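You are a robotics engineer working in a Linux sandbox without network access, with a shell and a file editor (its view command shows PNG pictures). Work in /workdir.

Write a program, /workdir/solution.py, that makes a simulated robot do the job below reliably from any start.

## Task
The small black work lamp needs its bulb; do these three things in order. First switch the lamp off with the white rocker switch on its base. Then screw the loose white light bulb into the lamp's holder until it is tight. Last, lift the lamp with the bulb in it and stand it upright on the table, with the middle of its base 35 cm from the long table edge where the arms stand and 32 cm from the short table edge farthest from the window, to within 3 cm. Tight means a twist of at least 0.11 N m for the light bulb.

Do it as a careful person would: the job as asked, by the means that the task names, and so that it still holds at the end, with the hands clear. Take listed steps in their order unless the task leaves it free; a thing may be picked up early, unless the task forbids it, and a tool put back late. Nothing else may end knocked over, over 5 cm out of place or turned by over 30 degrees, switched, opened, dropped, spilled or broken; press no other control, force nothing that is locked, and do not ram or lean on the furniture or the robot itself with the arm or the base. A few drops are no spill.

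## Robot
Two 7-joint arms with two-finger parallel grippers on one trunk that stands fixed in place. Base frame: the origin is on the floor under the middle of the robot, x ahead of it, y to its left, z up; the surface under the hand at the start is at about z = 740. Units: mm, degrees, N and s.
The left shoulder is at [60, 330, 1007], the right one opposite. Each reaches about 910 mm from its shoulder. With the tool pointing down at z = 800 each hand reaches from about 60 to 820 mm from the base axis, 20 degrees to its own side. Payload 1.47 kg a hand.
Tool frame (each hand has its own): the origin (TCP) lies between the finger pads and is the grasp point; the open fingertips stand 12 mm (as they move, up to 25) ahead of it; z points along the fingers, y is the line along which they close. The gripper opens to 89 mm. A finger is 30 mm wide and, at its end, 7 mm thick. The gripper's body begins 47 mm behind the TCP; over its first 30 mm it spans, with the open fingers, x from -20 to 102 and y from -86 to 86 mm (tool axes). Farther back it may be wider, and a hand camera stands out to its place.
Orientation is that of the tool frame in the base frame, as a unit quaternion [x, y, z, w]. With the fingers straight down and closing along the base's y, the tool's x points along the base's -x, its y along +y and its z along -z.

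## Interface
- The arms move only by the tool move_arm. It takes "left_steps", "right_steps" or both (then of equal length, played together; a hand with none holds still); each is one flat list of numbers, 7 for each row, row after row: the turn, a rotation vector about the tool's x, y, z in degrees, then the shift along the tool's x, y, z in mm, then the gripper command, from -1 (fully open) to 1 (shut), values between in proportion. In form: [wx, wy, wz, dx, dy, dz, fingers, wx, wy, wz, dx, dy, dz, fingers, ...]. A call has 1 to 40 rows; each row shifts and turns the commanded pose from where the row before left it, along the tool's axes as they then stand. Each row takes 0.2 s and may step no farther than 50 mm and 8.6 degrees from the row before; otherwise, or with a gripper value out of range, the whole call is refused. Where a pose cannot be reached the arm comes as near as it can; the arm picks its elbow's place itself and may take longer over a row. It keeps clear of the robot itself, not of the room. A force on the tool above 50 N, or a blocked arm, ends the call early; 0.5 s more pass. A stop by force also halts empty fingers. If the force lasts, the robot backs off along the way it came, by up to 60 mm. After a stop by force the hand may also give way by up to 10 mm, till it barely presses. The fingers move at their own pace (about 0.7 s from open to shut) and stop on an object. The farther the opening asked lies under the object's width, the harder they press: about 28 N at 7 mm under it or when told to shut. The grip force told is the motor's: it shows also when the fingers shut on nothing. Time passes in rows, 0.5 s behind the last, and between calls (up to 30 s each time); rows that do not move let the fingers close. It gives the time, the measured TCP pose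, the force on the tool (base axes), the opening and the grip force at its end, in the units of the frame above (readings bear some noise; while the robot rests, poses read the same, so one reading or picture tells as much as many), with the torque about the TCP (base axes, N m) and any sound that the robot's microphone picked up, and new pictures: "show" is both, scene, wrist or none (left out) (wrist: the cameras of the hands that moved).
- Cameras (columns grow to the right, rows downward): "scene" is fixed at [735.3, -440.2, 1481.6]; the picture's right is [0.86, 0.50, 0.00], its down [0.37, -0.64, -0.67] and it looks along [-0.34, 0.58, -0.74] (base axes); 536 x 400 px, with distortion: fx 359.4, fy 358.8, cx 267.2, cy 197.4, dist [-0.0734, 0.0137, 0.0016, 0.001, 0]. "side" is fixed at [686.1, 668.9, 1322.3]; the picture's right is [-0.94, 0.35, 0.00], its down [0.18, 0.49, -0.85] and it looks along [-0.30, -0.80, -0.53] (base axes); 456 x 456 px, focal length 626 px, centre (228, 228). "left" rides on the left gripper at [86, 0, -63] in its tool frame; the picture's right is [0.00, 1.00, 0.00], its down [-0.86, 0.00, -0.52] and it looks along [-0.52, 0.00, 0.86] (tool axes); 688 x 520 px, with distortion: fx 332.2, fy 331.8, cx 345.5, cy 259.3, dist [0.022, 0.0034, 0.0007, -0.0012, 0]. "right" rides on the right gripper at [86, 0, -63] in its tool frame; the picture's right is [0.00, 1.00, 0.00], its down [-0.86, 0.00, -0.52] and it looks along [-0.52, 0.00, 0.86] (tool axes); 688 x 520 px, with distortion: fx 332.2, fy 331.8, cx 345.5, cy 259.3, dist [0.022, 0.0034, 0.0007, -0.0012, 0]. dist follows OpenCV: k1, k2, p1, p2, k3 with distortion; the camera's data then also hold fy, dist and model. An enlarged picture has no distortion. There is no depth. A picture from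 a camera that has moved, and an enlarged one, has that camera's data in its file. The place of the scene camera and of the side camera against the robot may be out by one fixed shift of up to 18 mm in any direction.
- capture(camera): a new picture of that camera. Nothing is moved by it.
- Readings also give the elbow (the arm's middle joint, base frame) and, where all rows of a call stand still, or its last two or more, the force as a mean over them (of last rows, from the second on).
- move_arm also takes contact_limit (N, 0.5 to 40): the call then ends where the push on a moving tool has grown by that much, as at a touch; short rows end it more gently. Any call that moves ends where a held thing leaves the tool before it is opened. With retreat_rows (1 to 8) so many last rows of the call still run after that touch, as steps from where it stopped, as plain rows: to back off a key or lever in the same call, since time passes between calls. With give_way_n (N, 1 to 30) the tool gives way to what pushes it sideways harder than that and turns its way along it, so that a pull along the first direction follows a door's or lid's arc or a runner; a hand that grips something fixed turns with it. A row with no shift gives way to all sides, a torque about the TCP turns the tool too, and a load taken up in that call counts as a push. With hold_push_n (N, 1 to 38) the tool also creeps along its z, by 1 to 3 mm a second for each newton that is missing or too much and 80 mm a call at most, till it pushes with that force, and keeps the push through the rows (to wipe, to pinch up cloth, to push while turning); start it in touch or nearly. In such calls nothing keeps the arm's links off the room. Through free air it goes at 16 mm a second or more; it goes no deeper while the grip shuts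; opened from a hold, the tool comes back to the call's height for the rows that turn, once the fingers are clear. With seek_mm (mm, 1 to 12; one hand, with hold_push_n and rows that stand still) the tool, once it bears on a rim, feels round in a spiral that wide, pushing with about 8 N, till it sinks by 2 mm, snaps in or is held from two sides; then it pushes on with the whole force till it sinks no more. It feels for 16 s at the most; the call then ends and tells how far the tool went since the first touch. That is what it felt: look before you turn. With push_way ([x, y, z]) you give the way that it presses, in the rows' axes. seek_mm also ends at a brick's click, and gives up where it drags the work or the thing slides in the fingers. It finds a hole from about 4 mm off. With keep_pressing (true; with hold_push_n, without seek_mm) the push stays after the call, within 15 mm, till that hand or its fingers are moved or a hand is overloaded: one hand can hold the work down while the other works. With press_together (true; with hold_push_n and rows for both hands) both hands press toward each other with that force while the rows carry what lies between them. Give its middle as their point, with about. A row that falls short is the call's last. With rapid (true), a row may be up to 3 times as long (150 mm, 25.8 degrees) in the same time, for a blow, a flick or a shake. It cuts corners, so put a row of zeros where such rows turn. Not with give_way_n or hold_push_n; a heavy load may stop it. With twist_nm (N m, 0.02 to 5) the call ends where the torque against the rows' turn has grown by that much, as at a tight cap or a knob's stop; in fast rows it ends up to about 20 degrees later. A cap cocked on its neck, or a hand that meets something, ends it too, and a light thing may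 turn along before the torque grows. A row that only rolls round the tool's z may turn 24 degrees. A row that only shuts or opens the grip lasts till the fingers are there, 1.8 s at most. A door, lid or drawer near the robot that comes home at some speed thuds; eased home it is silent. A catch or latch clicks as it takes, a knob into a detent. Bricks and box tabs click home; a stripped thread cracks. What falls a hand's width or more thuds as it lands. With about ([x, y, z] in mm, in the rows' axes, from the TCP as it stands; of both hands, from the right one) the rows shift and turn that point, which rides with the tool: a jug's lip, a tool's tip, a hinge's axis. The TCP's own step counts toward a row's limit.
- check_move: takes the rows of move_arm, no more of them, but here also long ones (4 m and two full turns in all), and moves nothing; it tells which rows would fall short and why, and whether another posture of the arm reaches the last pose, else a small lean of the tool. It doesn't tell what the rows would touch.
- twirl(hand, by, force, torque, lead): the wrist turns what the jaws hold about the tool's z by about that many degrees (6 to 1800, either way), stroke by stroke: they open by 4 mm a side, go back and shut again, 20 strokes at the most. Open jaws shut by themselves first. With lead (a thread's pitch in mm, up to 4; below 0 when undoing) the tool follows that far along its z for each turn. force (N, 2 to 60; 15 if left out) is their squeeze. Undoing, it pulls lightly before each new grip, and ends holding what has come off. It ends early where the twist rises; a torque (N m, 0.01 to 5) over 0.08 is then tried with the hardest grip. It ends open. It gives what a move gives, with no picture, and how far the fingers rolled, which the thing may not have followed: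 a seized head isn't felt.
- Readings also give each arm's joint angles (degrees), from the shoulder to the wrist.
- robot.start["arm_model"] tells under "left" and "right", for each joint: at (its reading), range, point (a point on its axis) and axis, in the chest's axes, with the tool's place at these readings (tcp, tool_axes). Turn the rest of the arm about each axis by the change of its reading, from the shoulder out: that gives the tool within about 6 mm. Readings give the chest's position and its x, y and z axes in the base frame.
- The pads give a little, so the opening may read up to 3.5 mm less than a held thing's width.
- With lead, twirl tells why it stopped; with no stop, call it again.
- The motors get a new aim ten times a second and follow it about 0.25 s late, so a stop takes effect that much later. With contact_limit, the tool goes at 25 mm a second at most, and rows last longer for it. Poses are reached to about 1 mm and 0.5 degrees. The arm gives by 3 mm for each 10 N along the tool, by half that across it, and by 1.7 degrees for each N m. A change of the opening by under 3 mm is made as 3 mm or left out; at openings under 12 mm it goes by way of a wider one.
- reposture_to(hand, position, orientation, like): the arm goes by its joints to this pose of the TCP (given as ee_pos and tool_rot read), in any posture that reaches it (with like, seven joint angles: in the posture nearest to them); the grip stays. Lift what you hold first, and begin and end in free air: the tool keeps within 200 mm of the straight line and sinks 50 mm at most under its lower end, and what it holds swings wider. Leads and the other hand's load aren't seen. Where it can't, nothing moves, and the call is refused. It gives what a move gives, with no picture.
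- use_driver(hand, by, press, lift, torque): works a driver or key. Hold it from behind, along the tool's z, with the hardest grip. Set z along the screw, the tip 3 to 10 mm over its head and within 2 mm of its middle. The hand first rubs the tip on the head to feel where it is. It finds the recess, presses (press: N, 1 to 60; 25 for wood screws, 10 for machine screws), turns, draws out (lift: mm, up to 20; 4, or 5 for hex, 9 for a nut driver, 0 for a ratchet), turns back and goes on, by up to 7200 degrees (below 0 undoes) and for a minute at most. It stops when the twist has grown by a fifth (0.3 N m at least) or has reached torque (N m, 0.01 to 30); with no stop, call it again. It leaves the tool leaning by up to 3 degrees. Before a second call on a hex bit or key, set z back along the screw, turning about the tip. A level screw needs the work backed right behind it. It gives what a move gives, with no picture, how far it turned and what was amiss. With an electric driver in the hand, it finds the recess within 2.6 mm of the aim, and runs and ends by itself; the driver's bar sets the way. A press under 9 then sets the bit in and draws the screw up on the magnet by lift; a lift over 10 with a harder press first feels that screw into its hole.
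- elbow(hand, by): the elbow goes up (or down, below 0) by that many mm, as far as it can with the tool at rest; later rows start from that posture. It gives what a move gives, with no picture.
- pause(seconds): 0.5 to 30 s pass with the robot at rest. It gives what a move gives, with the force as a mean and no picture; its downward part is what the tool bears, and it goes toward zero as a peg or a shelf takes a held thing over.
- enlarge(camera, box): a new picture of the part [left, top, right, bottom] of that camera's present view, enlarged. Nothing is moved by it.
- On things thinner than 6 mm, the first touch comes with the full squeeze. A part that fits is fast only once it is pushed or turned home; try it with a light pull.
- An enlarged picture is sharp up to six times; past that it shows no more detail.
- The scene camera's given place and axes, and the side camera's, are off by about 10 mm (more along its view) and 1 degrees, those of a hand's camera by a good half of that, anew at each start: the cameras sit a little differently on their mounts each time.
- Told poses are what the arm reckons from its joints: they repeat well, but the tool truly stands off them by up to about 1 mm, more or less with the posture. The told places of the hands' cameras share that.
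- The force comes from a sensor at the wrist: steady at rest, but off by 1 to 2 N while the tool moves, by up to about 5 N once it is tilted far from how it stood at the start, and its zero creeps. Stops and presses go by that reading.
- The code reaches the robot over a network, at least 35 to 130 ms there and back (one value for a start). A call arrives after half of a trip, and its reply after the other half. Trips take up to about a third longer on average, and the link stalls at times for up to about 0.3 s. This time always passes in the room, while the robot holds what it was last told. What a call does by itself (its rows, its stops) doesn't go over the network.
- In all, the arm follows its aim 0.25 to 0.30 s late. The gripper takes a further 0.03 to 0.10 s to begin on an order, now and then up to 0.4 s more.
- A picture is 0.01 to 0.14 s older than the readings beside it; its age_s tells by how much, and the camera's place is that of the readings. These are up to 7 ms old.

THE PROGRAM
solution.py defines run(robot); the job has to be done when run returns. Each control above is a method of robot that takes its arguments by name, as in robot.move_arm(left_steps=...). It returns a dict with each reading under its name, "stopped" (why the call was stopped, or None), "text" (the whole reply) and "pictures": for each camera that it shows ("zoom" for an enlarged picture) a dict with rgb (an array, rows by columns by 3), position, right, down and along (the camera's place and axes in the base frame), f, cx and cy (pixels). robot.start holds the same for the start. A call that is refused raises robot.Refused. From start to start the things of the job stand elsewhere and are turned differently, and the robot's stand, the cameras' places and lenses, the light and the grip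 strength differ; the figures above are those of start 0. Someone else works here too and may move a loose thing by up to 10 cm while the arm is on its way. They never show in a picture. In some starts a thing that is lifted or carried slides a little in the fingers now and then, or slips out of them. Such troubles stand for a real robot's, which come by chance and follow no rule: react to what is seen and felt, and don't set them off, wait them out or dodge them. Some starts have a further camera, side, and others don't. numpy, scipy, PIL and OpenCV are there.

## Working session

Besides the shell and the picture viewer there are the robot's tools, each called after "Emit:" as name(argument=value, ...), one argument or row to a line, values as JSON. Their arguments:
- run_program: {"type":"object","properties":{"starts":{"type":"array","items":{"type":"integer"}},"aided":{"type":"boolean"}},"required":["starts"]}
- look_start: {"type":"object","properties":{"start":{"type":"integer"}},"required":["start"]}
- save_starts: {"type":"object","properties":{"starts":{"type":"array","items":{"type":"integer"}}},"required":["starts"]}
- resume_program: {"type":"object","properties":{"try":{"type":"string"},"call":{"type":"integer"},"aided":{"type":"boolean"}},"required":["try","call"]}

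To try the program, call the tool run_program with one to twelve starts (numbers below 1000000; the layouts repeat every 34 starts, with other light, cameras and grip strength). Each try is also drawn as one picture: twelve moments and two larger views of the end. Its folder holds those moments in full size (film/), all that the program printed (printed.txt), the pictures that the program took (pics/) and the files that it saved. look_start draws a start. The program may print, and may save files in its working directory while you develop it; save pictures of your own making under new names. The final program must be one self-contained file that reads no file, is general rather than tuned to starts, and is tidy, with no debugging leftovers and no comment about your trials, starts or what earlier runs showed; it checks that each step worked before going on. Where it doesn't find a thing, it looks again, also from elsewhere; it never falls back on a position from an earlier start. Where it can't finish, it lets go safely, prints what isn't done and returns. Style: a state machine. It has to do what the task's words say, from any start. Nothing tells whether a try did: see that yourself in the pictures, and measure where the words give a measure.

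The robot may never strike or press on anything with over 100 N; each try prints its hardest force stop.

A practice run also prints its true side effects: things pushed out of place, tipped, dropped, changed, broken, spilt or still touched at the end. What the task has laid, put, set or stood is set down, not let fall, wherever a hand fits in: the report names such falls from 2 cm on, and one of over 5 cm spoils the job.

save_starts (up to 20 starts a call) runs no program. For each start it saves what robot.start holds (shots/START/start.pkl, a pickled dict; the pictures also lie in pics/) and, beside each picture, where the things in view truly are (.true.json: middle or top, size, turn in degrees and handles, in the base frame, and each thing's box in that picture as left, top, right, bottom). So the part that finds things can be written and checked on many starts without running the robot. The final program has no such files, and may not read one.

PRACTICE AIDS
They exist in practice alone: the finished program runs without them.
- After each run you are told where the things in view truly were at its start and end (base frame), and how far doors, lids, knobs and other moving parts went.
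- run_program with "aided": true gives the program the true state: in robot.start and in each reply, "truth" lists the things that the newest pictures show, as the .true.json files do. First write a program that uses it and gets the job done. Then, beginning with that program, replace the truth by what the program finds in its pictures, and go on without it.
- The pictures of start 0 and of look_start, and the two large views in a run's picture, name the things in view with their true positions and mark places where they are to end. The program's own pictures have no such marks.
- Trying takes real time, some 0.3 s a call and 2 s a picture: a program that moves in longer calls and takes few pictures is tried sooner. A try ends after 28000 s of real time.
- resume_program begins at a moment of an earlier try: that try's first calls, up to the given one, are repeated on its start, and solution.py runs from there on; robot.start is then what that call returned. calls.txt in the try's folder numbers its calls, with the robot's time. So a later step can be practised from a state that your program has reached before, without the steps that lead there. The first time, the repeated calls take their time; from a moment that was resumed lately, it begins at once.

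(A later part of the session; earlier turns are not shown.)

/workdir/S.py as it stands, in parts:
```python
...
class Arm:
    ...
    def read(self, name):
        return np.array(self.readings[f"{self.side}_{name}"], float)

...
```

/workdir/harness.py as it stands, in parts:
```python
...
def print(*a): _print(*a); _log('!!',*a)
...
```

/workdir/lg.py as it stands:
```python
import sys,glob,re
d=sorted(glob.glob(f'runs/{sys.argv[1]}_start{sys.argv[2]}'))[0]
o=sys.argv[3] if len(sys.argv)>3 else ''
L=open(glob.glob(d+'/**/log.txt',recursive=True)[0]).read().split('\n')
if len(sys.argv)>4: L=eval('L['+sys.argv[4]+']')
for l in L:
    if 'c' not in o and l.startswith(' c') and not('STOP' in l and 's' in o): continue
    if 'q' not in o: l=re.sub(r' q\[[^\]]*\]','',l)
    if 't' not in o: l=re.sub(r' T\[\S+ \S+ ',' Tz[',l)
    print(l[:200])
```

```bash
cd /workdir && python lg.py 033 278552 cst | awk '/reach_bulb/{f=1} /inspect_lamp/{if(f) exit} f' | cut -c1-190 | head -90; cat harness.py | head -120
```

```text
== reach_bulb cpu37 mem341
 c76 move_ r n10 t159 [383.6 -63.1 1049.0] F[-0.2 -0.1 -0.3] T[0.060 -0.030 -0.030] w71.6 
 c77 move_ r n13 t163 [466.7 -436.9 1049.6] F[0.0 0.1 -0.1] T[-0.040 0.030 -0.020] w71.6 
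 c78 move_ l n2 t164 [465.5 438.7 1049.4] F[-0.6 0.1 0.0] T[-0.020 -0.100 -0.010] w88.7 
 c79 repos l n0 t167 [443.5 157.5 1049.8] F[-1.6 -1.1 0.1] T[0.120 -0.210 -0.140] w88.7 
 c80 move_ l n4 t168 [575.6 97.0 990.7] F[-1.6 -1.0 0.8] T[0.060 -0.260 -0.110] w72.1 
 c81 move_ l n19 conta=12.00 t172 [575.6 97.1 899.0] F[-1.6 -1.0 0.0] T[0.110 -0.220 -0.120] w72.1 
  option left lean30 side290 cam290 [30 290 140] gaps [77 10 137] cpu40
== grip_bulb cpu40 mem341
  fit LAMP [573.9 97.7 740.0] ax[0.2 -0.5] sup0.90/177 pic 27
  fit BULB [573.4 99.6 899.4] ax[-0.6 2.6] sup0.86/76 pic 27
  height 159.5
== screw_bulb cpu42 mem341
 c83 pause l n0 t175 [575.6 96.9 899.4] F[-1.7 -0.9 -0.1] T[0.100 -0.230 -0.130] w72.1 
 c84 move_ l n1 t177 [575.1 96.4 899.3] F[-2.9 -1.2 0.2] T[0.110 -0.300 -0.130] w53.2 
 c85 move_ l n3 t178 [575.3 96.2 899.3] F[-4.4 -0.3 5.6] T[0.110 -0.140 -0.090] w53.2 
 c86 move_ l n2 t179 [574.8 96.2 899.2] F[-3.9 -0.9 6.4] T[0.090 -0.200 -0.100] w53.2 
 c87 move_ l n1 t180 [574.8 96.2 899.2] F[-3.7 -0.8 9.8] T[0.100 -0.130 -0.110] w53.2 
 c88 move_ l n24 twist=0.11 t185 [575.0 96.3 898.8] F[-3.2 2.1 7.5] T[-0.160 -0.080 0.020] w53.2 
  TRUTH work lamp [575.0, 97.0, 791.0] yaw -112.0 tilt 1
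  TRUTH light bulb [576.0, 96.0, 874.0] yaw 150.0 tilt 1
 c89 move_ l n1 t186 [574.8 96.8 898.9] F[-3.1 2.1 8.1] T[-0.240 -0.150 -0.030] w53.2 
 c90 move_ l n1 t187 [574.9 97.2 898.9] F[-3.6 1.5 8.5] T[-0.290 -0.130 -0.030] w53.2 
 c91 move_ l n1 t188 [574.6 97.1 898.9] F[-3.6 1.7 9.8] T[-0.250 -0.170 -0.040] w53.2 
 c92 move_ l n1 t188 [574.1 98.1 898.3] F[-3.2 0.7 8.0] T[-0.380 -0.110 -0.050] w53.2 
  TRUTH work lamp [575.0, 97.0, 791.0] yaw -112.0 tilt 0
  TRUTH light bulb [575.0, 97.0, 874.0] yaw 150.0 tilt 0
 c93 move_ l n1 t189 [573.3 98.7 898.3] F[-1.6 0.6 7.4] T[-0.390 -0.070 -0.030] w53.2 
 c94 move_ l n2 t190 [573.8 99.0 898.3] F[-2.1 1.4 8.3] T[-0.410 -0.120 0.000] w53.2 
 c95 move_ l n1 t191 [573.8 99.0 898.3] F[-1.0 0.8 9.3] T[-0.420 -0.060 0.000] w53.2 
 c96 move_ l n2 t192 [573.8 99.1 898.2] F[0.0 -0.3 9.3] T[-0.240 -0.110 0.000] w53.2 
  TRUTH light bulb [575.0, 98.0, 874.0] yaw 145.0 tilt 0
 c97 move_ l n1 t193 [574.0 98.9 898.3] F[-2.8 0.8 12.1] T[-0.220 -0.070 -0.010] w53.2 
 c98 move_ l n2 t194 [574.2 98.9 898.3] F[-4.9 2.3 13.6] T[-0.250 -0.030 -0.010] w53.2 
 c99 move_ l n1 t195 [574.0 99.0 898.2] F[0.2 -0.9 11.2] T[-0.230 -0.050 -0.020] w53.2 
 c100 move_ l n1 t196 [574.1 99.0 898.2] F[-2.2 1.4 13.8] T[-0.270 -0.050 -0.050] w53.2 
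 c101 move_ l n1 t197 [574.1 99.0 898.2] F[-2.1 -0.4 13.5] T[-0.260 -0.050 -0.020] w53.2 
 c102 move_ l n2 t198 [574.1 99.2 898.2] F[-1.9 -1.4 12.8] T[-0.060 -0.100 0.000] w53.2 
  TRUTH light bulb [575.0, 98.0, 874.0] yaw 140.0 tilt 0
 c103 move_ l n2 t199 [574.2 99.2 898.2] F[-1.8 -1.1 13.0] T[-0.040 -0.060 0.000] w53.2 
 c104 move_ l n2 t200 [574.2 99.2 898.2] F[-3.6 0.6 16.9] T[-0.060 -0.060 -0.010] w53.2 
 c105 move_ l n1 t200 [574.2 99.2 898.2] F[-4.2 0.7 17.2] T[-0.190 -0.070 -0.010] w53.2 
 c106 move_ l n1 t201 [574.1 99.2 898.2] F[0.2 -1.3 13.6] T[-0.210 -0.100 -0.040] w53.2 
 c107 move_ l n1 t202 [574.1 99.2 898.2] F[-0.6 -0.7 15.8] T[-0.200 -0.080 -0.040] w53.2 
 c108 move_ l n2 t203 [574.2 99.3 898.2] F[0.1 -1.3 15.5] T[-0.230 -0.040 -0.040] w53.2 
  TRUTH light bulb [575.0, 98.0, 874.0] yaw 135.0 tilt 0
 c109 move_ l n1 t204 [574.3 99.2 898.1] F[-5.7 1.9 21.1] T[-0.190 -0.040 -0.020] w53.2 
 c110 move_ l n2 t205 [574.2 99.3 898.1] F[-0.2 -0.8 15.6] T[-0.210 -0.040 -0.070] w53.2 
 c111 move_ l n1 t206 [574.3 99.3 898.1] F[-2.6 -0.6 18.1] T[-0.170 -0.030 -0.030] w53.2 
 c112 move_ l n2 t207 [574.3 99.3 898.1] F[-1.1 0.0 18.3] T[-0.230 0.020 -0.060] w53.2 
 c113 move_ l n2 t208 [574.3 99.4 898.1] F[-1.0 -0.5 17.9] T[-0.220 -0.030 -0.030] w53.2 
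  TRUTH light bulb [575.0, 98.0, 874.0] yaw 130.0 tilt 0
 c114 move_ l n3 t209 [574.3 99.5 898.1] F[0.2 -2.8 12.2] T[-0.190 -0.090 -0.030] w53.2 
 c115 move_ l n3 t210 [574.3 99.5 898.1] F[1.2 -2.7 7.1] T[-0.180 -0.050 -0.070] w53.2 
 c116 move_ l n3 t212 [574.0 100.0 898.3] F[1.3 -2.2 4.1] T[-0.210 -0.020 -0.050] w53.2 
 c117 move_ l n2 t213 [573.8 100.4 898.1] F[1.4 -1.5 1.1] T[-0.240 -0.010 -0.060] w53.2 
 c118 move_ l n1 t214 [574.3 100.4 898.1] F[0.0 -1.7 0.7] T[-0.240 0.060 -0.070] w53.2 
 c119 move_ l n1 t214 [573.9 102.5 897.3] F[0.3 1.1 -0.7] T[-0.160 -0.020 -0.080] w71.6 
 c120 move_ l n18 t219 [575.5 96.8 899.7] F[-1.7 -0.7 0.2] T[0.070 -0.230 -0.130] w71.6 
  screwed 140
== grip_bulb cpu42 mem341
  fit LAMP [575.6 99.0 740.2] ax[0.3 -0.5] sup0.90/177 pic 28
  fit BULB [575.1 100.5 898.3] ax[-0.7 1.8] sup0.87/78 pic 28
  height 158.1
 c122 move_ l n1 t221 [575.7 97.2 897.2] F[-1.5 -0.9 0.5] T[0.080 -0.220 -0.110] w71.6 
== screw_bulb cpu43 mem341
 c123 pause l n0 t222 [575.7 96.9 897.5] F[-1.7 -0.9 0.0] T[0.110 -0.230 -0.130] w71.6 
 c124 move_ l n1 t224 [576.2 97.0 897.6] F[-0.9 -1.0 -0.1] T[0.090 -0.210 -0.120] w53.2 
 c125 move_ l n3 t225 [576.5 96.9 897.8] F[-2.6 -0.1 3.8] T[0.120 -0.170 -0.150] w53.2 
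 c126 move_ l n2 t226 [576.5 96.9 897.8] F[-4.2 1.0 9.4] T[0.100 -0.070 -0.150] w53.2 
 c127 move_ l n1 t227 [576.4 96.9 897.8] F[-2.2 -0.6 8.5] T[0.080 -0.100 -0.130] w53.2 
 c128 move_ l n24 twist=0.11 t233 [575.6 97.5 897.2] F[-2.8 1.8 6.0] T[-0.160 -0.180 0.020] w53.2 
  TRUTH work lamp [576.0, 98.0, 791.0] yaw -114.0 tilt 1
  TRUTH light bulb [577.0, 97.0, 873.0] yaw 10.0 tilt 1
 c129 move_ l n2 t234 [575.6 97.5 897.2] F[-3.7 2.4 9.3] T[-0.180 -0.100 -0.020] w53.2 
 c130 move_ l n1 t234 [575.4 98.3 897.0] F[-3.1 1.9 8.1] T[-0.300 -0.210 -0.040] w53.2 
  TRUTH work lamp [576.0, 98.0, 791.0] yaw -114.0 tilt 0
 c131 move_ l n1 t235 [575.1 98.5 896.9] F[-2.8 1.8 8.3] T[-0.330 -0.210 -0.050] w53.2 
  TRUTH light bulb [577.0, 98.0, 873.0] yaw 10.0 tilt 0
 c132 move_ l n1 t236 [574.7 98.8 896.7] F[-2.6 1.7 8.5] T[-0.360 -0.200 -0.060] w53.2 
 c133 move_ l n1 t237 [574.5 99.2 896.6] F[-2.8 0.4 8.7] T[-0.430 -0.160 -0.040] w53.2 
 c134 move_ l n2 t238 [574.6 99.4 896.6] F[-3.4 0.5 9.8] T[-0.290 -0.160 -0.050] w53.2 
 c135 move_ l n1 t239 [574.5 99.4 896.6] F[0.0 -0.7 8.1] T[-0.250 -0.130 -0.030] w53.2 
 c136 move_ l n1 t240 [574.6 99.4 896.6] F[-2.2 -0.4 10.6] T[-0.220 -0.100 -0.020] w53.2 
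 c137 move_ l n2 t241 [574.7 99.5 896.6] F[-3.9 1.3 11.4] T[-0.240 -0.090 0.000] w53.2 
  TRUTH light bulb [576.0, 98.0, 872.0] yaw 5.0 tilt 0
 c138 move_ l n1 t242 [574.6 99.5 896.6] F[-1.7 0.5 12.5] T[-0.230 -0.050 -0.010] w53.2 
 c139 move_ l n2 t243 [574.7 99.6 896.5] F[-2.0 0.5 12.2] T[-0.250 -0.120 0.000] w53.2 
 c140 move_ l n2 t244 [574.7 99.6 896.5] F[-2.1 0.3 12.0] T[-0.300 -0.110 -0.020] w53.2 
  TRUTH light bulb [576.0, 98.0, 872.0] yaw 0.0 tilt 0


# ======== development harness (not part of the final program)
import resource as _res, pickle as _pk, time as _time, traceback as _tb
_LOG=open('log.txt','w'); _PICS=[]; _FITS=[]; _T={}; _L={}; _S={}
def _f(x,n=1):
    return '['+' '.join(f'{v:.{n}f}' for v in np.ravel(x))+']'
def _log(*a): _LOG.write(" ".join(map(str,a))+"\n"); _LOG.flush()
class _Proxy:
    def __init__(s,r): s._r=r; s.start=r.start; s.Refused=r.Refused; s.n=0; s._truth(r.start)
    def _truth(s,r):
        t=r.get('truth')
        if isinstance(t,dict): t=t.get('things',t)
        for x in t or []:
            old=_L.get(x['name']); _T[x['name']]=x; _L.setdefault(x['name'],x)
            if x['name'] in('work lamp','light bulb') and (old is None or np.linalg.norm(np.subtract(old['centre'],x['centre']))>1.5 or old['tilt']!=x['tilt'] or abs(old['yaw']-x['yaw'])>3): _L[x['name']]=x; _log('  TRUTH',x['name'],x['centre'],'yaw',x['yaw'],'tilt',x['tilt'])
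            if x['name']=='lamp switch' and (old is None or old['now']!=x['now']): _L[x['name']]=x; _log('  TRUTH switch',x['now'])
            if x['name'] not in('work lamp','light bulb','lamp cord','lamp switch') and old and 'centre' in x and np.linalg.norm(np.subtract(old['centre'],x['centre']))>3 and x['name'] not in('memory stick','memory module'): _L[x['name']]=x; _log('  TRUTH other',x['name'],old['centre'],x['centre'])
    def __getattr__(s,name):
        def f(**kw):
            s.n+=1
            try: r=_inject(s._r,name,kw) or getattr(s._r,name)(**kw)
            except s._r.Refused as e: _log('  REFUSED',name,str(e)[:300],name[0]=='r' and (_f(kw['position']),_f(kw['like'],0))); raise
            h='left' if 'left_steps' in kw or kw.get('hand')=='left' or kw.get('camera')=='left' else 'right' if name!='pause' else _S.get('h','right')
            _S['h']=h
            if name not in('capture','enlarge'):
                n=len(kw.get(h+'_steps',[]))//7
                _log(f" c{s.n} {name[:5]} {h[0]} n{n}",*(f'{k[:5]}={v:.2f}' for k,v in kw.items() if k in('contact_limit','twist_nm')),f"t{r['clock']:.0f}",_f(r[h+'_ee_pos']),'F'+_f(r[h+'_force']),'T'+_f(r[h+'_ft_torque'],3),f"w{r[h+'_width']}",'q'+_f(r[h+'_joint angles'],0),('STOP '+r['stopped'][:110]) if r['stopped'] else '',*[f'{k}={v}' for k,v in r.items() if 'sound' in k or 'hear' in k])
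            s._truth(r)
            for c,p in r.get('pictures',{}).items():
                q={k:v for k,v in p.items() if k!='rgb'}; q['png']=cv2.imencode('.jpg',p['rgb'][...,::-1],[cv2.IMWRITE_JPEG_QUALITY,97])[1]
                _PICS.append(dict(q,cam=c,src=h,call=s.n,truth=dict(_T),state=_S.get('state'),mounts=[a.mount.copy() for a in _S['job'].arms],hand=(r.get(h+'_ee_pos'),r.get(h+'_tool_rot'),r.get(h+'_width'))))
            return r
        return f
def _hook(cls,name,after):
    g=getattr(cls,name)
    def f(self,*a,**k):
        r=g(self,*a,**k); after(self,r,*a); return r
    f.__name__=name; setattr(cls,name,f)
import os as _os
try: _START=int(_os.getcwd().split('start')[-1])
except ValueError: _START=0
_MODE=_START//1000
_DONE=set()
def _once(k):
    if k in _DONE: return False
    _DONE.add(k); _log('!! INJECT',k); return True
def _inject(r,name,kw):
    st=_S.get('state'); j=_S.get('job')
    if name!='move_arm' or not j or not j.arm: return
    key=j.arm.side+'_steps'; rows=kw.get(key)
    if not rows: return
    n={(1,'pick_bulb'):1,(2,'insert_bulb'):3,(9,'pick_bulb'):3,(5,'lift_lamp'):5,(6,'carry_lamp'):6}.get((_MODE,st))
    if n and (j.held_bulb or j.held_lamp) and len(rows)>=7*n and _once('slip'):
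        r.move_arm(**{key:rows[:7*n]}); a=np.radians(_START*47.0); _MODE in(1,2,9) and r.move_arm(**{key:[8*np.cos(a),8*np.sin(a),0,0,0,0,1.0]*4}); r.move_arm(**{key:[0]*6+[-0.9]}); out=r.move_arm(**{key:[0]*6+[1.0]})
        out['stopped']='injected: the held thing left the tool'; return out
    if _MODE==7 and st=='insert_bulb' and kw.get('contact_limit')==6 and _once('miss'):
        r.move_arm(**{key:[0,0,0,0,9,0,1.0]})
def _fake(j,name):
    def sh(what,v):
        for w in what: j.planner.things[w].pose=j.planner.things[w].pose.shifted(np.r_[v,0]); j.planner.things[w].sightings=[]
    if _MODE==3 and name=='press_switch' and _once('lamp moved'): j.sight.expect('lamp',j.sight.lamp.pose.shifted(np.array([-50,30,0])))
    if _MODE==3 and name=='pick_bulb' and _once('bulb moved'): sh(['bulb'],[-40,-30])
    if _MODE==4 and name=='insert_bulb' and _once('slide'):
        o,a=j.held_bulb; j.held_bulb=Pose(o+[5,0,-8],turn([0,0.25,0])@a); j.sight.expect('lamp',j.sight.lamp.pose.shifted(np.array([-45,-25,0])))
    if _MODE==8 and name=='reach_bulb' and _once('moved1'): j.sight.expect_assembled(j.foot+[-30,-25,0],INSERTED)
    if _MODE==8 and name=='lift_lamp' and _once('moved2'): j.sight.expect_assembled(j.foot+[-60,10,0],SEATED)
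def _state(name):
    g=getattr(Job,name)
    def f(self):
        _S['state']=name; _fake(self,name); _log('==',name,'cpu%.0f'%_time.process_time(),'mem%d'%(_res.getrusage(0).ru_maxrss/1024)); return g(self)
    f.__name__=name; setattr(Job,name,f)
for _n in [n for n in vars(Job) if n in _STATES]: _state(_n)
def _fitlog(s,r,*a):
    _log('  fit','LAMP' if s.shape is LAMP else 'BULB',_f(s.pose.origin),'ax'+_f(np.degrees(s.pose.axes[:2,2])),'sup%.2f/%d'%(s.support,s.count),'pic',len(_PICS)-1)
    t=_T.get('work lamp' if s.shape is LAMP else 'light bulb'); _FITS.append(dict(shape='L' if s.shape is LAMP else 'B',state=_S.get('state'),rel=tuple(s.relative),pose=tuple(s.pose),truth=t,pic=len(_PICS)-1,sup=s.support,cam=s.view.camera()))
    _PICS[-1].setdefault('fits',[]).append((s.trace(s.pose)[1],s.found))
_hook(Fit,'__init__',_fitlog)
_hook(Planner,'can_work',lambda s,r,o,j:not r and np.array_equal(j,o.arm.joints) and _log('!! awkward',o.arm.side,_f(np.degrees(j),0)))
_hook(Arm,'go_home',lambda s,r:_log('!! home',s.side))
_hook(Planner,'way_out',lambda s,r,arm,j,pose,pts:r[0] is None and pose.gap(arm.pose)[0]<1e-6 and _log('!! no way out',arm.side))
_hook(Sight,'measure_lamp',lambda s,r,arm:_log('  obs lamp',_f(s.lamp.pose.origin),'mount',_f(arm.mount[:3])))
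_hook(Job,'screw_bulb',lambda s,r:_log('  screwed %.0f'%s.screwed))
_hook(Job,'study_lamp',lambda s,r:_log('  goal',_f(s.goal),'unwind %.0f'%(s.unwound_yaws[0]-s.sight.yaw)))
_bp=best_place
def best_place(m):
    r=_bp(m); _log('  place',_f(r[0]),'%.2f'%r[1]); return r
_hook(Planner,'approach',lambda s,r,*a:_log('  option',r.arm.side,'lean%.0f side%.0f cam%.0f'%(np.degrees(np.arccos(np.clip(-r.poses[0].axes[2,2],-1,1))),azimuth(-r.poses[0].axes[:,2])%360,azimuth(r.poses[0].axes[:,0])%360),r.detail and _f(r.detail,0),'gaps',_f(np.min(s.gaps(r.poses,Gripper(r.arm.opening).points),axis=1),0),'cpu%.0f'%_time.process_time()))
_hook(Sight,'measure_assembled',lambda s,r,*a:_log('  height %.1f'%r[1]))
_rr=read_rocker
def read_rocker(fits):
    r=_rr(fits); _log('  rocker',r and _f(r,2)); return r
_print=print
def print(*a): _print(*a); _log('!!',*a)
def run(robot):
    import os; _log('cwd',os.getcwd(),[k for k in robot.start if 'left' not in k and 'right' not in k])
    job=Job(_Proxy(robot)); _S['job']=job
    try: job.run()
    except Exception: _log(_tb.format_exc()); print(_tb.format_exc()[-400:])
    finally:
        _pk.dump(_FITS,open('fits.pkl','wb')); _pk.dump(_PICS,open('pics.pkl','wb'))
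        np.save('heights.npy',job.planner.room.heights())
```

```bash
cd /workdir && cat src/j_options.py && cat src/a_base.py
```

```text
# ---------------------------------------------------------------- ways of doing the steps

SIDES = 240, 210, 270, 180, 150, 120, 90
HOVER_HEIGHT = RIM_HEIGHT + CAP_DEPTH + 6
LAMP_LIFT = 43.0
Stroke = namedtuple("Stroke", "lean side span")


def stepped_back(pose):
    return pose.shifted(-80 * pose.axes[:, 2])


def press_options(planner, arms, foot, yaw):
    """Tool poses in which the lowest edge of the shut fingertips holds the rocker's outer end down, best first."""
    spot, ahead, beside = Pose(foot, about_z(yaw)).place(on_rocker([(6, 0), (7, 0), (6, 1)], ROCKER_OFF))
    normal = np.cross(ahead - spot, beside - spot)
    gripper = Gripper(SHUT)
    tip = np.array([(x, y, gripper.reach) for x in (-15, 15) for y in (-6.5, 6.5)])
    backs = tip * [0.55, 2, 1] - 8 * UP
    poses, costs = [], []
    for side, lean, roll in itertools.product(range(0, 360, 10), (20, 30, 40, 50), range(-180, 180, 15)):
        axes = leaning(side, lean, roll)
        heights = tip @ axes.T @ normal
        weights = np.exp(heights.min() - heights)
        proud = (backs @ axes.T @ normal).min() - heights.min()
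        if proud > -0.5:
            poses.append(Pose(spot - axes @ (weights @ tip / weights.sum()), axes))
            costs.append(lean / 60 - 0.3 * np.cos(np.radians(side - 180)) - 0.2 * min(weights.sum(), 2) - 0.3 * min(proud, 2.5))
    body = gripper.points[gripper.points[:, 2] < 5]
    room, things, _ = np.minimum(*(planner.gaps([pose.shifted(up * UP) for pose in poses], body) for up in (0, 15)))
    merit = np.minimum(room, 45) / 25 + np.minimum(things, 13) / 5 - costs
    return [Option(arm, [poses[k].shifted(45 * UP - 65 * poses[k].axes[:, 2]), poses[k]])
            for k in np.argsort(-merit) if things[k] >= 5 for arm in arms]


def holding(held, globe, side):
    """The tool pose that has the bulb, `held` in the tool frame, upright at `globe`, the camera at azimuth `side`."""
    down = -held.axes[:, 2]
    outward = unit(CAMERA_PLACE - (CAMERA_PLACE @ down) * down)
    axes = about_z(side) @ np.array([outward, np.cross(-down, outward), -down])
    return Pose(globe - axes @ held.origin, axes)


def insertion(held, foot, side):
    return [holding(held, foot + height * UP, side) for height in (HOVER_HEIGHT + 20, INSERTED)]


def lying_grasps(planner, bulb):
    """Holds across a lying bulb's globe with the camera toward its cap; the roomiest and most endwise come first."""
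    side = azimuth(bulb.axes[:, 2])
    grasps = [Pose(bulb.origin + 8 * UP, about_z(side + skew) @ turn([np.radians(cant), 0.0, 0.0]) @ leaning(0, lean, 180))
              for skew, cant, lean in itertools.product(range(-36, 37, 12), (0, 10, -10), (45, 35, 25, 15, 0))]
    room = planner.gaps(grasps, Gripper(AJAR).points)[0]
    merit = np.minimum(room, 20) / 15 + [(bulb.axes[:, 2] @ grasp.axes) @ (0, 0, -1) for grasp in grasps]
    return [grasps[k] for k in np.argsort(-merit)]


def pick_options(planner, arms, bulb, foot):
    """Holds on the globe with which the cap can be lowered into the lamp at `foot`."""
    standing = bulb.axes[2, 2] > 0.9
    grasps = [Pose(bulb.origin, leaning(side, lean)) for lean in (20, 30) for side in SIDES]
    for grasp, arm in itertools.product(grasps if standing else lying_grasps(planner, bulb), arms):
        poses = [stepped_back(grasp), grasp, Pose(on_table(bulb.origin, HOVER_HEIGHT + 20), grasp.axes)]
        onward = insertion(grasp.relative(bulb), foot, azimuth(grasp.axes[:, 0])) if standing else []
        yield Option(arm, poses + onward)


def swing(stroke, globe):
    return [Pose(globe, leaning(stroke.side - turned, stroke.lean)) for turned in (0, stroke.span)]


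def stroke_options(planner, arms, globe):
    """Swings of a leaning hand about the lamp's axis that are clear of the room, best first."""
    sides, found = np.arange(60, 301, 10), []
    for lean in (20, 30):
        room = planner.gaps([Pose(globe, leaning(side, lean)) for side in sides], Gripper(AJAR).points)[0]
        for (rank, arm), span, k in itertools.product(enumerate(arms), (140, 110, 80, 60), range(len(sides))):
            if k >= span // 10:
                merit = min(room[k - span // 10:k + 1].min(), 40) / 20 + span / 100 - lean / 50
                found.append((merit - abs(sides[k] - span / 2 - 220) / 300 - rank / 2, arm, Stroke(lean, sides[k], span)))
    for _, arm, stroke in sorted(found, key=lambda entry: -entry[0]):
        yield Option(arm, swing(stroke, globe), stroke)


def carry_options(arms, foot, goal, winding):
    """Ways to carry the lamp by its holder while turning it by `winding`, which unwinds the cord from its base.

    The fingers come from above and take the holder's upper part, since the cord may stand in a loop beside it.
    Where one hold can't turn it far enough, the lamp goes only as far as the cord that is still wound allows.
    """
    most = max(abs(winding) - 25, 0)
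    for amount in np.linspace(most, min(most, 40), 1 + int(most // 30)):
        degrees = np.sign(winding) * amount
        shortfall = max(abs(winding - degrees) - 60, 0) / max(np.linalg.norm(goal - foot), 1)
        shift = (goal - foot) * max(1 - shortfall, 0)
        for middle, lean, arm in itertools.product((180, 190, 170, 200, 160, 215, 145, 230, 130, 250, 110), (55, 65), arms):
            side = middle - degrees / 2
            take = Pose(foot + HOLDER_GRIP_HEIGHT * UP + 5 * heading(side), leaning(side, lean))
            way = [take.turned(t * degrees, foot).shifted(t * t * shift + LAMP_LIFT * UP) for t in np.linspace(0, 1, 7)]
            put = way[-1].shifted(-LAMP_LIFT * UP)
            yield Option(arm, [stepped_back(take), take, *way, put, stepped_back(put)], side)
"""Switches the work lamp off, screws its bulb in and stands the lamp at a measured place on the table.

Both hand cameras look at the lamp and the bulb; models of the two are fitted to the pictures, which also
calibrates the cameras. Every motion is first played through on a model of the arm and of the room.
The job itself is the state machine in `Job`. Units are mm, degrees, N and N m, in the base frame.
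"""
import itertools
from collections import Counter, deque, namedtuple

import cv2
import numpy as np
from scipy import ndimage
from scipy.optimize import least_squares
from scipy.spatial.transform import Rotation

UP = np.array([0.0, 0.0, 1.0])
TABLE_Z = 740.0
FROM_LONG_EDGE, FROM_SHORT_EDGE = 350.0, 320.0


class Trouble(Exception):
    """A step did not go as planned."""


# ---------------------------------------------------------------- geometry

def unit(v):
    return v / np.maximum(np.linalg.norm(v, axis=-1, keepdims=True), 1e-12)


def turn(vector):
    """Rotation matrix of a rotation vector in radians."""
    return cv2.Rodrigues(np.asarray(vector, float))[0]


def turn_vector(matrix):
    return cv2.Rodrigues(np.ascontiguousarray(matrix))[0].ravel()


def about_z(degrees):
    return turn([0.0, 0.0, np.radians(degrees)])


def heading(degrees):
    a = np.radians(degrees)
    return np.stack([np.cos(a), np.sin(a), np.zeros_like(a)], -1)


def azimuth(v):
    return np.degrees(np.arctan2(v[..., 1], v[..., 0]))


def wrap(degrees):
    return (degrees + 180.0) % 360.0 - 180.0


def ramp(x, low, high):
    return np.clip((x - low) / (high - low), 0.0, 1.0)


def soften(r):
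    """Residuals whose squares give outliers little weight."""
    return np.sign(r) * np.sqrt(np.log1p(r * r))


def on_table(xy, height=0.0):
    return np.array([xy[0], xy[1], TABLE_Z + height])


def leaning(side, lean, roll=0.0):
    """Tool axes with the fingers down and the body leaning toward azimuth `side`, where at roll 0 the camera is."""
    return about_z(side) @ turn([0.0, np.radians(lean), 0.0]) @ np.diag([1.0, -1.0, -1.0]) @ about_z(roll)


class Pose(namedtuple("Pose", "origin axes")):
    def place(self, points):
        return self.origin + points @ self.axes.T

    def local(self, points):
        return (points - self.origin) @ self.axes

    def relative(self, other):
        """The pose `other` in this frame."""
        return Pose(self.local(other.origin), self.axes.T @ other.axes)

    def absolute(self, other):
        """The pose that is `other` in this frame."""
        return Pose(self.place(other.origin), self.axes @ other.axes)

    def shifted(self, by):
        return Pose(self.origin + by, self.axes)

    def turned(self, degrees, centre):
        """This pose turned about the vertical through `centre`."""
        rotation = about_z(degrees)
        return Pose(centre + rotation @ (self.origin - centre), rotation @ self.axes)

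    def gap(self, other):
        angle = np.linalg.norm(turn_vector(self.axes.T @ other.axes))
        return np.linalg.norm(other.origin - self.origin), np.degrees(angle)


def path(poses, step, angle):
    """The poses after the first, with more between them so that none is over `step` and `angle` from the last."""
    out = []
    for a, b in zip(poses, poses[1:]):
        count = int(np.ceil(max(*np.divide(a.gap(b), (step, angle)), 0.01)))
        twist = turn_vector(a.axes.T @ b.axes)
        for share in np.arange(1, count + 1) / count:
            out.append(Pose(a.origin + share * (b.origin - a.origin), a.axes @ turn(share * twist)))
    return out
```

```bash
cd /workdir && python lg.py 033 278552 cst | awk '/reach_bulb/{f=1} /inspect_lamp/{if(f) exit} f' | grep -v "fit\|TRUTH work" | cut -c1-130 | tail -32; echo ------; python lg.py 033 $(ls runs | grep ^033 | grep -v 278552 | head -1 | sed 's/.*start//') cst | awk '/reach_bulb/{f=1} /inspect_lamp/{if(f) exit} f' | grep -v "fit\|TRUTH work" | cut -c1-130 | tail -42
```

```text
 c226 move_ l n2 t345 [577.3 99.7 895.6] F[0.5 -1.6 0.5] T[-0.290 -0.120 -0.090] w53.2 
 c227 move_ l n1 t346 [577.7 99.7 895.6] F[-0.4 -1.7 0.9] T[-0.290 -0.070 -0.080] w53.2 
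 c228 move_ l n1 t347 [579.1 102.1 894.2] F[0.0 1.1 -0.5] T[-0.160 -0.040 -0.070] w71.6 
 c229 move_ l n18 t351 [574.7 97.3 895.9] F[-1.6 -1.0 0.4] T[0.080 -0.200 -0.120] w71.6 
  screwed 559
== grip_bulb cpu44 mem341
  height 153.9
 c231 move_ l n1 t353 [579.3 97.1 893.6] F[-2.0 -1.0 0.4] T[0.090 -0.270 -0.150] w71.6 
== screw_bulb cpu45 mem341
 c232 pause l n0 t354 [579.2 97.4 893.5] F[-2.2 -1.0 0.4] T[0.090 -0.300 -0.170] w71.6 
 c233 move_ l n1 t356 [579.4 97.3 893.8] F[-4.1 -1.8 0.8] T[0.020 -0.220 -0.150] w53.6 
  TRUTH light bulb [579.0, 98.0, 870.0] yaw 69.0 tilt 0
 c234 move_ l n3 t357 [578.9 96.9 893.6] F[-4.9 -0.9 5.8] T[0.090 -0.190 -0.160] w53.6 
  TRUTH light bulb [578.0, 97.0, 869.0] yaw 69.0 tilt 0
 c235 move_ l n2 t358 [578.8 97.0 893.6] F[-3.3 -1.8 8.7] T[0.060 -0.150 -0.190] w53.6 
 c236 move_ l n24 twist=0.11 t364 [578.0 97.3 892.6] F[-3.8 1.7 6.8] T[-0.110 -0.110 -0.010] w53.6 
  TRUTH light bulb [579.0, 96.0, 868.0] yaw -51.0 tilt 0
 c237 move_ l n2 t364 [577.5 97.6 892.5] F[-3.6 1.7 8.3] T[-0.120 -0.190 -0.020] w53.6 
 c238 move_ l n1 t365 [577.4 97.6 892.5] F[-4.2 2.2 10.2] T[-0.110 -0.140 -0.020] w53.6 
 c239 move_ l n1 t366 [577.4 97.7 892.5] F[-2.7 -0.3 8.0] T[-0.120 -0.130 -0.040] w53.6 
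 c240 move_ l n2 t367 [577.4 97.7 892.5] F[-1.0 -0.5 7.0] T[-0.080 -0.120 -0.010] w53.6 
 c241 move_ l n2 t368 [577.4 97.7 892.5] F[-4.2 0.4 11.5] T[-0.050 -0.100 -0.040] w53.6 
 c242 move_ l n1 t369 [577.4 97.7 892.5] F[-4.1 0.2 11.7] T[-0.070 -0.060 -0.020] w53.6 
 c243 move_ l n1 t370 [577.4 97.7 892.5] F[-0.8 -1.2 10.2] T[-0.060 -0.100 -0.050] w53.6 
 c244 move_ l n2 t371 [577.3 97.8 892.5] F[-0.4 -1.7 8.4] T[-0.200 0.020 0.010] w53.6 
  TRUTH light bulb [579.0, 97.0, 868.0] yaw -56.0 tilt 0
 c245 move_ l n3 t372 [577.4 97.8 892.5] F[-0.3 -3.3 5.0] T[-0.180 -0.080 0.000] w53.6 
 c246 move_ l n2 t373 [577.4 98.1 892.6] F[-0.2 -2.6 0.3] T[-0.270 -0.090 -0.020] w53.6 
 c247 move_ l n1 t374 [577.4 97.8 892.5] F[-1.1 -2.1 0.9] T[-0.180 -0.070 0.010] w53.6 
 c248 move_ l n1 t375 [577.5 99.3 891.0] F[-0.3 0.4 -0.5] T[-0.060 -0.080 0.000] w72.1 
  height 153.1
  screwed 684
------
 c314 move_ r n2 t441 [704.2 -44.8 893.1] F[-0.9 1.2 6.9] T[-0.160 -0.110 0.020] w53.2 
 c315 move_ r n1 t442 [704.3 -44.7 893.1] F[-1.8 1.0 7.9] T[-0.180 -0.050 0.010] w53.2 
 c316 move_ r n1 t443 [703.9 -44.3 893.0] F[-1.6 0.5 7.9] T[-0.270 -0.100 -0.010] w53.2 
 c317 move_ r n1 t444 [703.8 -44.2 892.9] F[0.5 1.2 8.5] T[-0.340 -0.070 -0.010] w53.2 
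 c318 move_ r n8 twist=0.11 t446 [703.8 -43.0 892.7] F[0.3 1.5 9.7] T[0.050 0.020 0.040] w53.2 
  TRUTH light bulb [706.0, -44.0, 868.0] yaw -47.0 tilt 0
 c319 move_ r n3 t448 [703.8 -43.2 892.8] F[1.3 2.1 6.1] T[0.030 -0.080 0.050] w53.2 
 c320 move_ r n3 t449 [703.7 -43.2 892.8] F[1.9 1.7 2.7] T[0.110 -0.110 0.030] w53.2 
 c321 move_ r n2 t450 [703.6 -43.2 892.8] F[1.9 1.4 0.6] T[0.190 -0.160 0.040] w53.2 
 c322 move_ r n1 t451 [703.9 -43.0 892.7] F[1.7 0.6 0.3] T[0.130 -0.130 0.010] w53.2 
 c323 move_ r n1 t452 [702.9 -42.1 893.0] F[-0.2 -0.5 0.2] T[0.090 0.010 0.020] w72.0 
 c324 move_ r n6 t454 [704.4 -46.0 893.1] F[-0.2 -0.6 -0.3] T[0.070 -0.040 0.020] w71.6 
  screwed 677
== grip_bulb cpu52 mem334
  height 152.2
== screw_bulb cpu53 mem334
 c326 pause r n0 t456 [704.4 -45.4 892.2] F[0.1 -0.4 0.0] T[0.050 0.030 0.000] w71.6 
 c327 move_ r n1 t458 [704.4 -45.1 892.9] F[-0.7 0.5 1.2] T[-0.080 0.060 0.000] w53.6 
 c328 move_ r n3 t459 [704.4 -44.9 892.8] F[-1.2 0.6 4.2] T[-0.120 0.060 0.000] w53.6 
 c329 move_ r n2 t460 [704.2 -44.8 892.7] F[-0.7 0.9 5.8] T[-0.150 0.050 0.000] w53.6 
 c330 move_ r n2 t461 [704.4 -44.6 892.7] F[-1.7 0.4 8.1] T[-0.180 0.020 0.010] w53.6 
 c331 move_ r n8 twist=0.11 t464 [706.2 -46.5 892.3] F[0.7 0.6 0.4] T[-0.010 -0.020 0.030] w53.6 STOP stopped in row 8 (right hand
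  TRUTH light bulb [708.0, -47.0, 868.0] yaw -85.0 tilt 0
 c332 move_ r n3 t465 [706.5 -46.2 892.2] F[-0.1 0.4 4.4] T[-0.150 0.120 0.020] w53.6 
 c333 move_ r n2 t466 [706.6 -46.2 892.2] F[-2.1 -0.4 6.9] T[-0.220 0.140 0.020] w53.6 
 c334 move_ r n1 t467 [706.5 -46.2 892.2] F[0.2 0.4 7.4] T[-0.260 0.170 0.000] w53.6 
 c335 move_ r n2 t468 [706.7 -46.3 892.2] F[0.3 -0.5 7.3] T[-0.240 0.150 0.130] w53.6 
 c336 move_ r n2 t469 [706.7 -46.3 892.2] F[-0.5 -1.1 9.8] T[-0.250 0.230 0.130] w53.6 
 c337 move_ r n2 t470 [706.8 -46.1 892.6] F[-1.8 -1.4 10.0] T[-0.230 0.150 0.170] w53.6 
  TRUTH light bulb [708.0, -47.0, 868.0] yaw -89.0 tilt 0
 c338 move_ r n1 t470 [706.8 -46.1 892.6] F[-2.4 -0.5 11.2] T[-0.270 0.200 0.120] w53.6 
 c339 move_ r n1 t471 [706.7 -46.2 892.6] F[1.3 0.1 10.2] T[-0.290 0.210 0.110] w53.6 
 c340 move_ r n1 t472 [706.7 -46.2 892.5] F[0.6 -0.2 11.5] T[-0.300 0.230 0.100] w53.6 
 c341 move_ r n2 t473 [707.4 -46.9 892.2] F[1.0 -0.5 11.7] T[-0.290 0.240 0.180] w53.6 
 c342 move_ r n3 t474 [707.4 -47.0 892.2] F[-0.6 -0.5 8.6] T[-0.220 0.110 0.130] w53.6 
 c343 move_ r n3 t476 [707.0 -47.1 892.3] F[1.6 -0.7 4.6] T[-0.090 0.010 0.110] w53.6 
 c344 move_ r n2 t477 [706.7 -47.5 892.1] F[1.6 -0.2 2.8] T[0.010 -0.050 0.080] w53.6 
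 c345 move_ r n1 t478 [706.9 -47.3 892.1] F[1.7 -0.8 2.6] T[-0.020 -0.010 0.060] w53.6 
 c346 move_ r n1 t478 [706.4 -46.4 892.6] F[1.3 -1.2 0.6] T[-0.040 -0.030 0.040] w53.6 
 c347 move_ r n1 t479 [706.4 -46.2 893.1] F[-0.4 -0.5 0.4] T[0.100 0.000 0.020] w72.0 
  height 152.7
  screwed 722
```

```bash
cd /workdir && cat > tz.py <<'E'
# unloaded Tz at stroke start (pause) vs after opening at stroke end
import sys,glob,re,numpy as np
for d in sorted(sum([glob.glob(f'runs/{r}_start*') for r in sys.argv[1:]],[])):
    try: L=open(d+'/log.txt').read().split('\n')
    except FileNotFoundError: continue
    st=None; cur=[]; S=[]; opt=''
    for l in L:
        if l.startswith('=='):
            if st=='screw_bulb': S.append(cur)
            st=l.split()[1]; cur=[]
        if st=='reach_bulb' and 'option' in l: opt=l.split()[1][0]+' '+re.search(r'\[[^\]]*\]',l)[0]
        m=re.match(r' c\d+ (\w+) .*?n(\d+).* F\[([^\]]*)\] T\[([^\]]*)\] w(\S+)',l)
        if m and st=='screw_bulb': cur.append((m[1],int(m[2]),np.array(m[3].split(),float),np.array(m[4].split(),float),float(m[5]),'twist' in l,'STOP' in l))
    if not S: continue
    out=[]
    for c in S:
        op=[k for k,x in enumerate(c) if x[4]>65 and k>0]
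        tw=[k for k,x in enumerate(c) if x[5]]
        if not op or not tw: continue
        z=c[0][3][2]
        out.append(f"{c[tw[0]][3][2]-z:+.2f}{'S' if c[tw[0]][6] else ''}/{c[op[0]][3][2]-z:+.2f}")
    c=S[-1]; op=[k for k,x in enumerate(c) if x[4]>65 and k>0]
    mx=max(x[3][2] for x in c)-c[op[0]][3][2] if op else 0
    print(d[5:],opt,f'z{z:+.2f}',*out[-3:],f'peak-open {mx:.2f} last {c[op[0]-1][3][2]-c[op[0]][3][2]:.2f}' if op else '')
E
python tz.py 030 031 032 033
```

```text
030_start10200 l [20 280 110] z-0.02 +0.05/+0.02 -0.03/+0.00 +0.00S/+0.00 peak-open 0.19 last 0.19
030_start10208 l [30 290 140] z-0.04 +0.02/+0.00 +0.06/+0.02 -0.03S/+0.07 peak-open 0.12 last 0.12
030_start10213 r [30 200 60] z-0.08 -0.03/-0.07 -0.06/-0.08 -0.02S/-0.04 peak-open 0.33 last 0.33
030_start10218 l [20 280 110] z-0.03 +0.04/+0.01 +0.03/+0.02 -0.06S/+0.04 peak-open 0.16 last 0.16
030_start10231 l [20 240 80] z+0.00 +0.02/+0.00 -0.01/-0.03 -0.02S/+0.00 peak-open 0.19 last 0.19
030_start294788 l [30 290 140] z-0.01 +0.03/+0.01 -0.01/-0.03 -0.04S/-0.01 peak-open 0.33 last 0.33
030_start704178 l [20 280 110] z+0.01 +0.03/+0.02 -0.01/-0.03 -0.03S/+0.01 peak-open 0.18 last 0.18
030_start947723 r [20 210 60] z-0.02 +0.04/+0.03 +0.02/+0.00 -0.06S/+0.02 peak-open 0.17 last 0.17
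031_start287665 l [20 260 110] z-0.04 +0.09/+0.06 +0.11/+0.08 +0.08S/+0.08 peak-open 0.17 last 0.17
031_start42506 l [20 300 140] z+0.01 +0.01/-0.01 -0.03/-0.04 -0.01S/-0.02 peak-open 0.20 last 0.20
031_start528955 r [20 210 110] z+0.04 +0.03/+0.00 +0.04/+0.01 -0.04S/-0.01 peak-open 0.20 last 0.20
031_start600717 r [20 220 110] z+0.08 +0.03/+0.03 +0.06/+0.04 -0.01S/-0.01 peak-open 0.20 last 0.20
031_start733239 r [20 190 60] z-0.03 +0.04/+0.02 +0.04/+0.03 +0.12/+0.02 peak-open 0.17 last 0.17
031_start736611 r [20 210 110] z+0.03 -0.02/-0.05 -0.03/-0.05 -0.14S/-0.04 peak-open 0.23 last 0.23
031_start874704 l [20 300 140] z-0.03 +0.05/+0.02 +0.05/+0.02 -0.07S/+0.03 peak-open 0.21 last 0.21
031_start946436 r [20 200 60] z+0.01 +0.03/+0.02 +0.03/+0.01 -0.04S/+0.02 peak-open 0.18 last 0.18
032_start141803 r [20 200 80] z-0.02 +0.06/+0.05 +0.11/+0.08 -0.05S/+0.05 peak-open 0.14 last 0.14
032_start228771 r [20 200 110] z-0.01 +0.02/-0.01 +0.05/+0.00 +0.00S/+0.02 peak-open 0.16 last 0.16
032_start233421 l [30 290 140] z+0.03 +0.04/+0.02 +0.07/+0.00 -0.04S/+0.03 peak-open 0.18 last 0.18
032_start281536 l [20 290 140] z+0.02 +0.01/-0.01 +0.02/-0.01 -0.07S/-0.01 peak-open 0.20 last 0.20
032_start295157 l [20 300 140] z-0.02 +0.12/+0.07 +0.05/+0.03 -0.01S/+0.02 peak-open 0.18 last 0.18
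032_start376695 l [30 230 80] z-0.04 +0.04/+0.03 +0.06/+0.06 +0.06S/+0.07 peak-open 0.15 last 0.15
032_start903892 l [20 270 110] z+0.01 +0.06/+0.03 +0.04/+0.04 +0.15/+0.01 peak-open 0.18 last 0.18
032_start930023 r [20 300 80] z-0.06 +0.06/+0.01 +0.04/+0.00 -0.07S/+0.00 peak-open 0.18 last 0.18
033_start175670 r [30 190 60] z+0.00 +0.02/+0.03 +0.03/+0.01 +0.03S/+0.02 peak-open 0.16 last 0.02
033_start278552 l [30 290 140] z-0.17 +0.21/+0.12 +0.17/+0.08 +0.16/+0.17 peak-open 0.01 last 0.01
033_start339262 r [20 290 80] z+0.01 +0.03/+0.01 +0.00/-0.02 -0.05S/+0.01 peak-open 0.18 last -0.01
033_start544184 l [20 260 80] z+0.00 +0.05/+0.04 +0.06/+0.03 +0.04S/+0.05 peak-open 0.17 last 0.00
033_start632937 r [20 210 80] z-0.01 -0.02/-0.02 -0.01/-0.03 -0.05S/-0.01 peak-open 0.19 last -0.03
033_start635169 r [20 200 110] z+0.03 -0.01/-0.01 -0.03/-0.03 -0.02S/-0.04 peak-open 0.22 last 0.03
033_start694710 r [20 200 80] z+0.01 +0.00/-0.01 +0.01/-0.01 +0.00S/-0.04 peak-open 0.22 last 0.07
033_start716238 r [20 190 60] z+0.01 +0.01/-0.01 +0.03/+0.02 -0.10S/-0.01 peak-open 0.20 last 0.04
```

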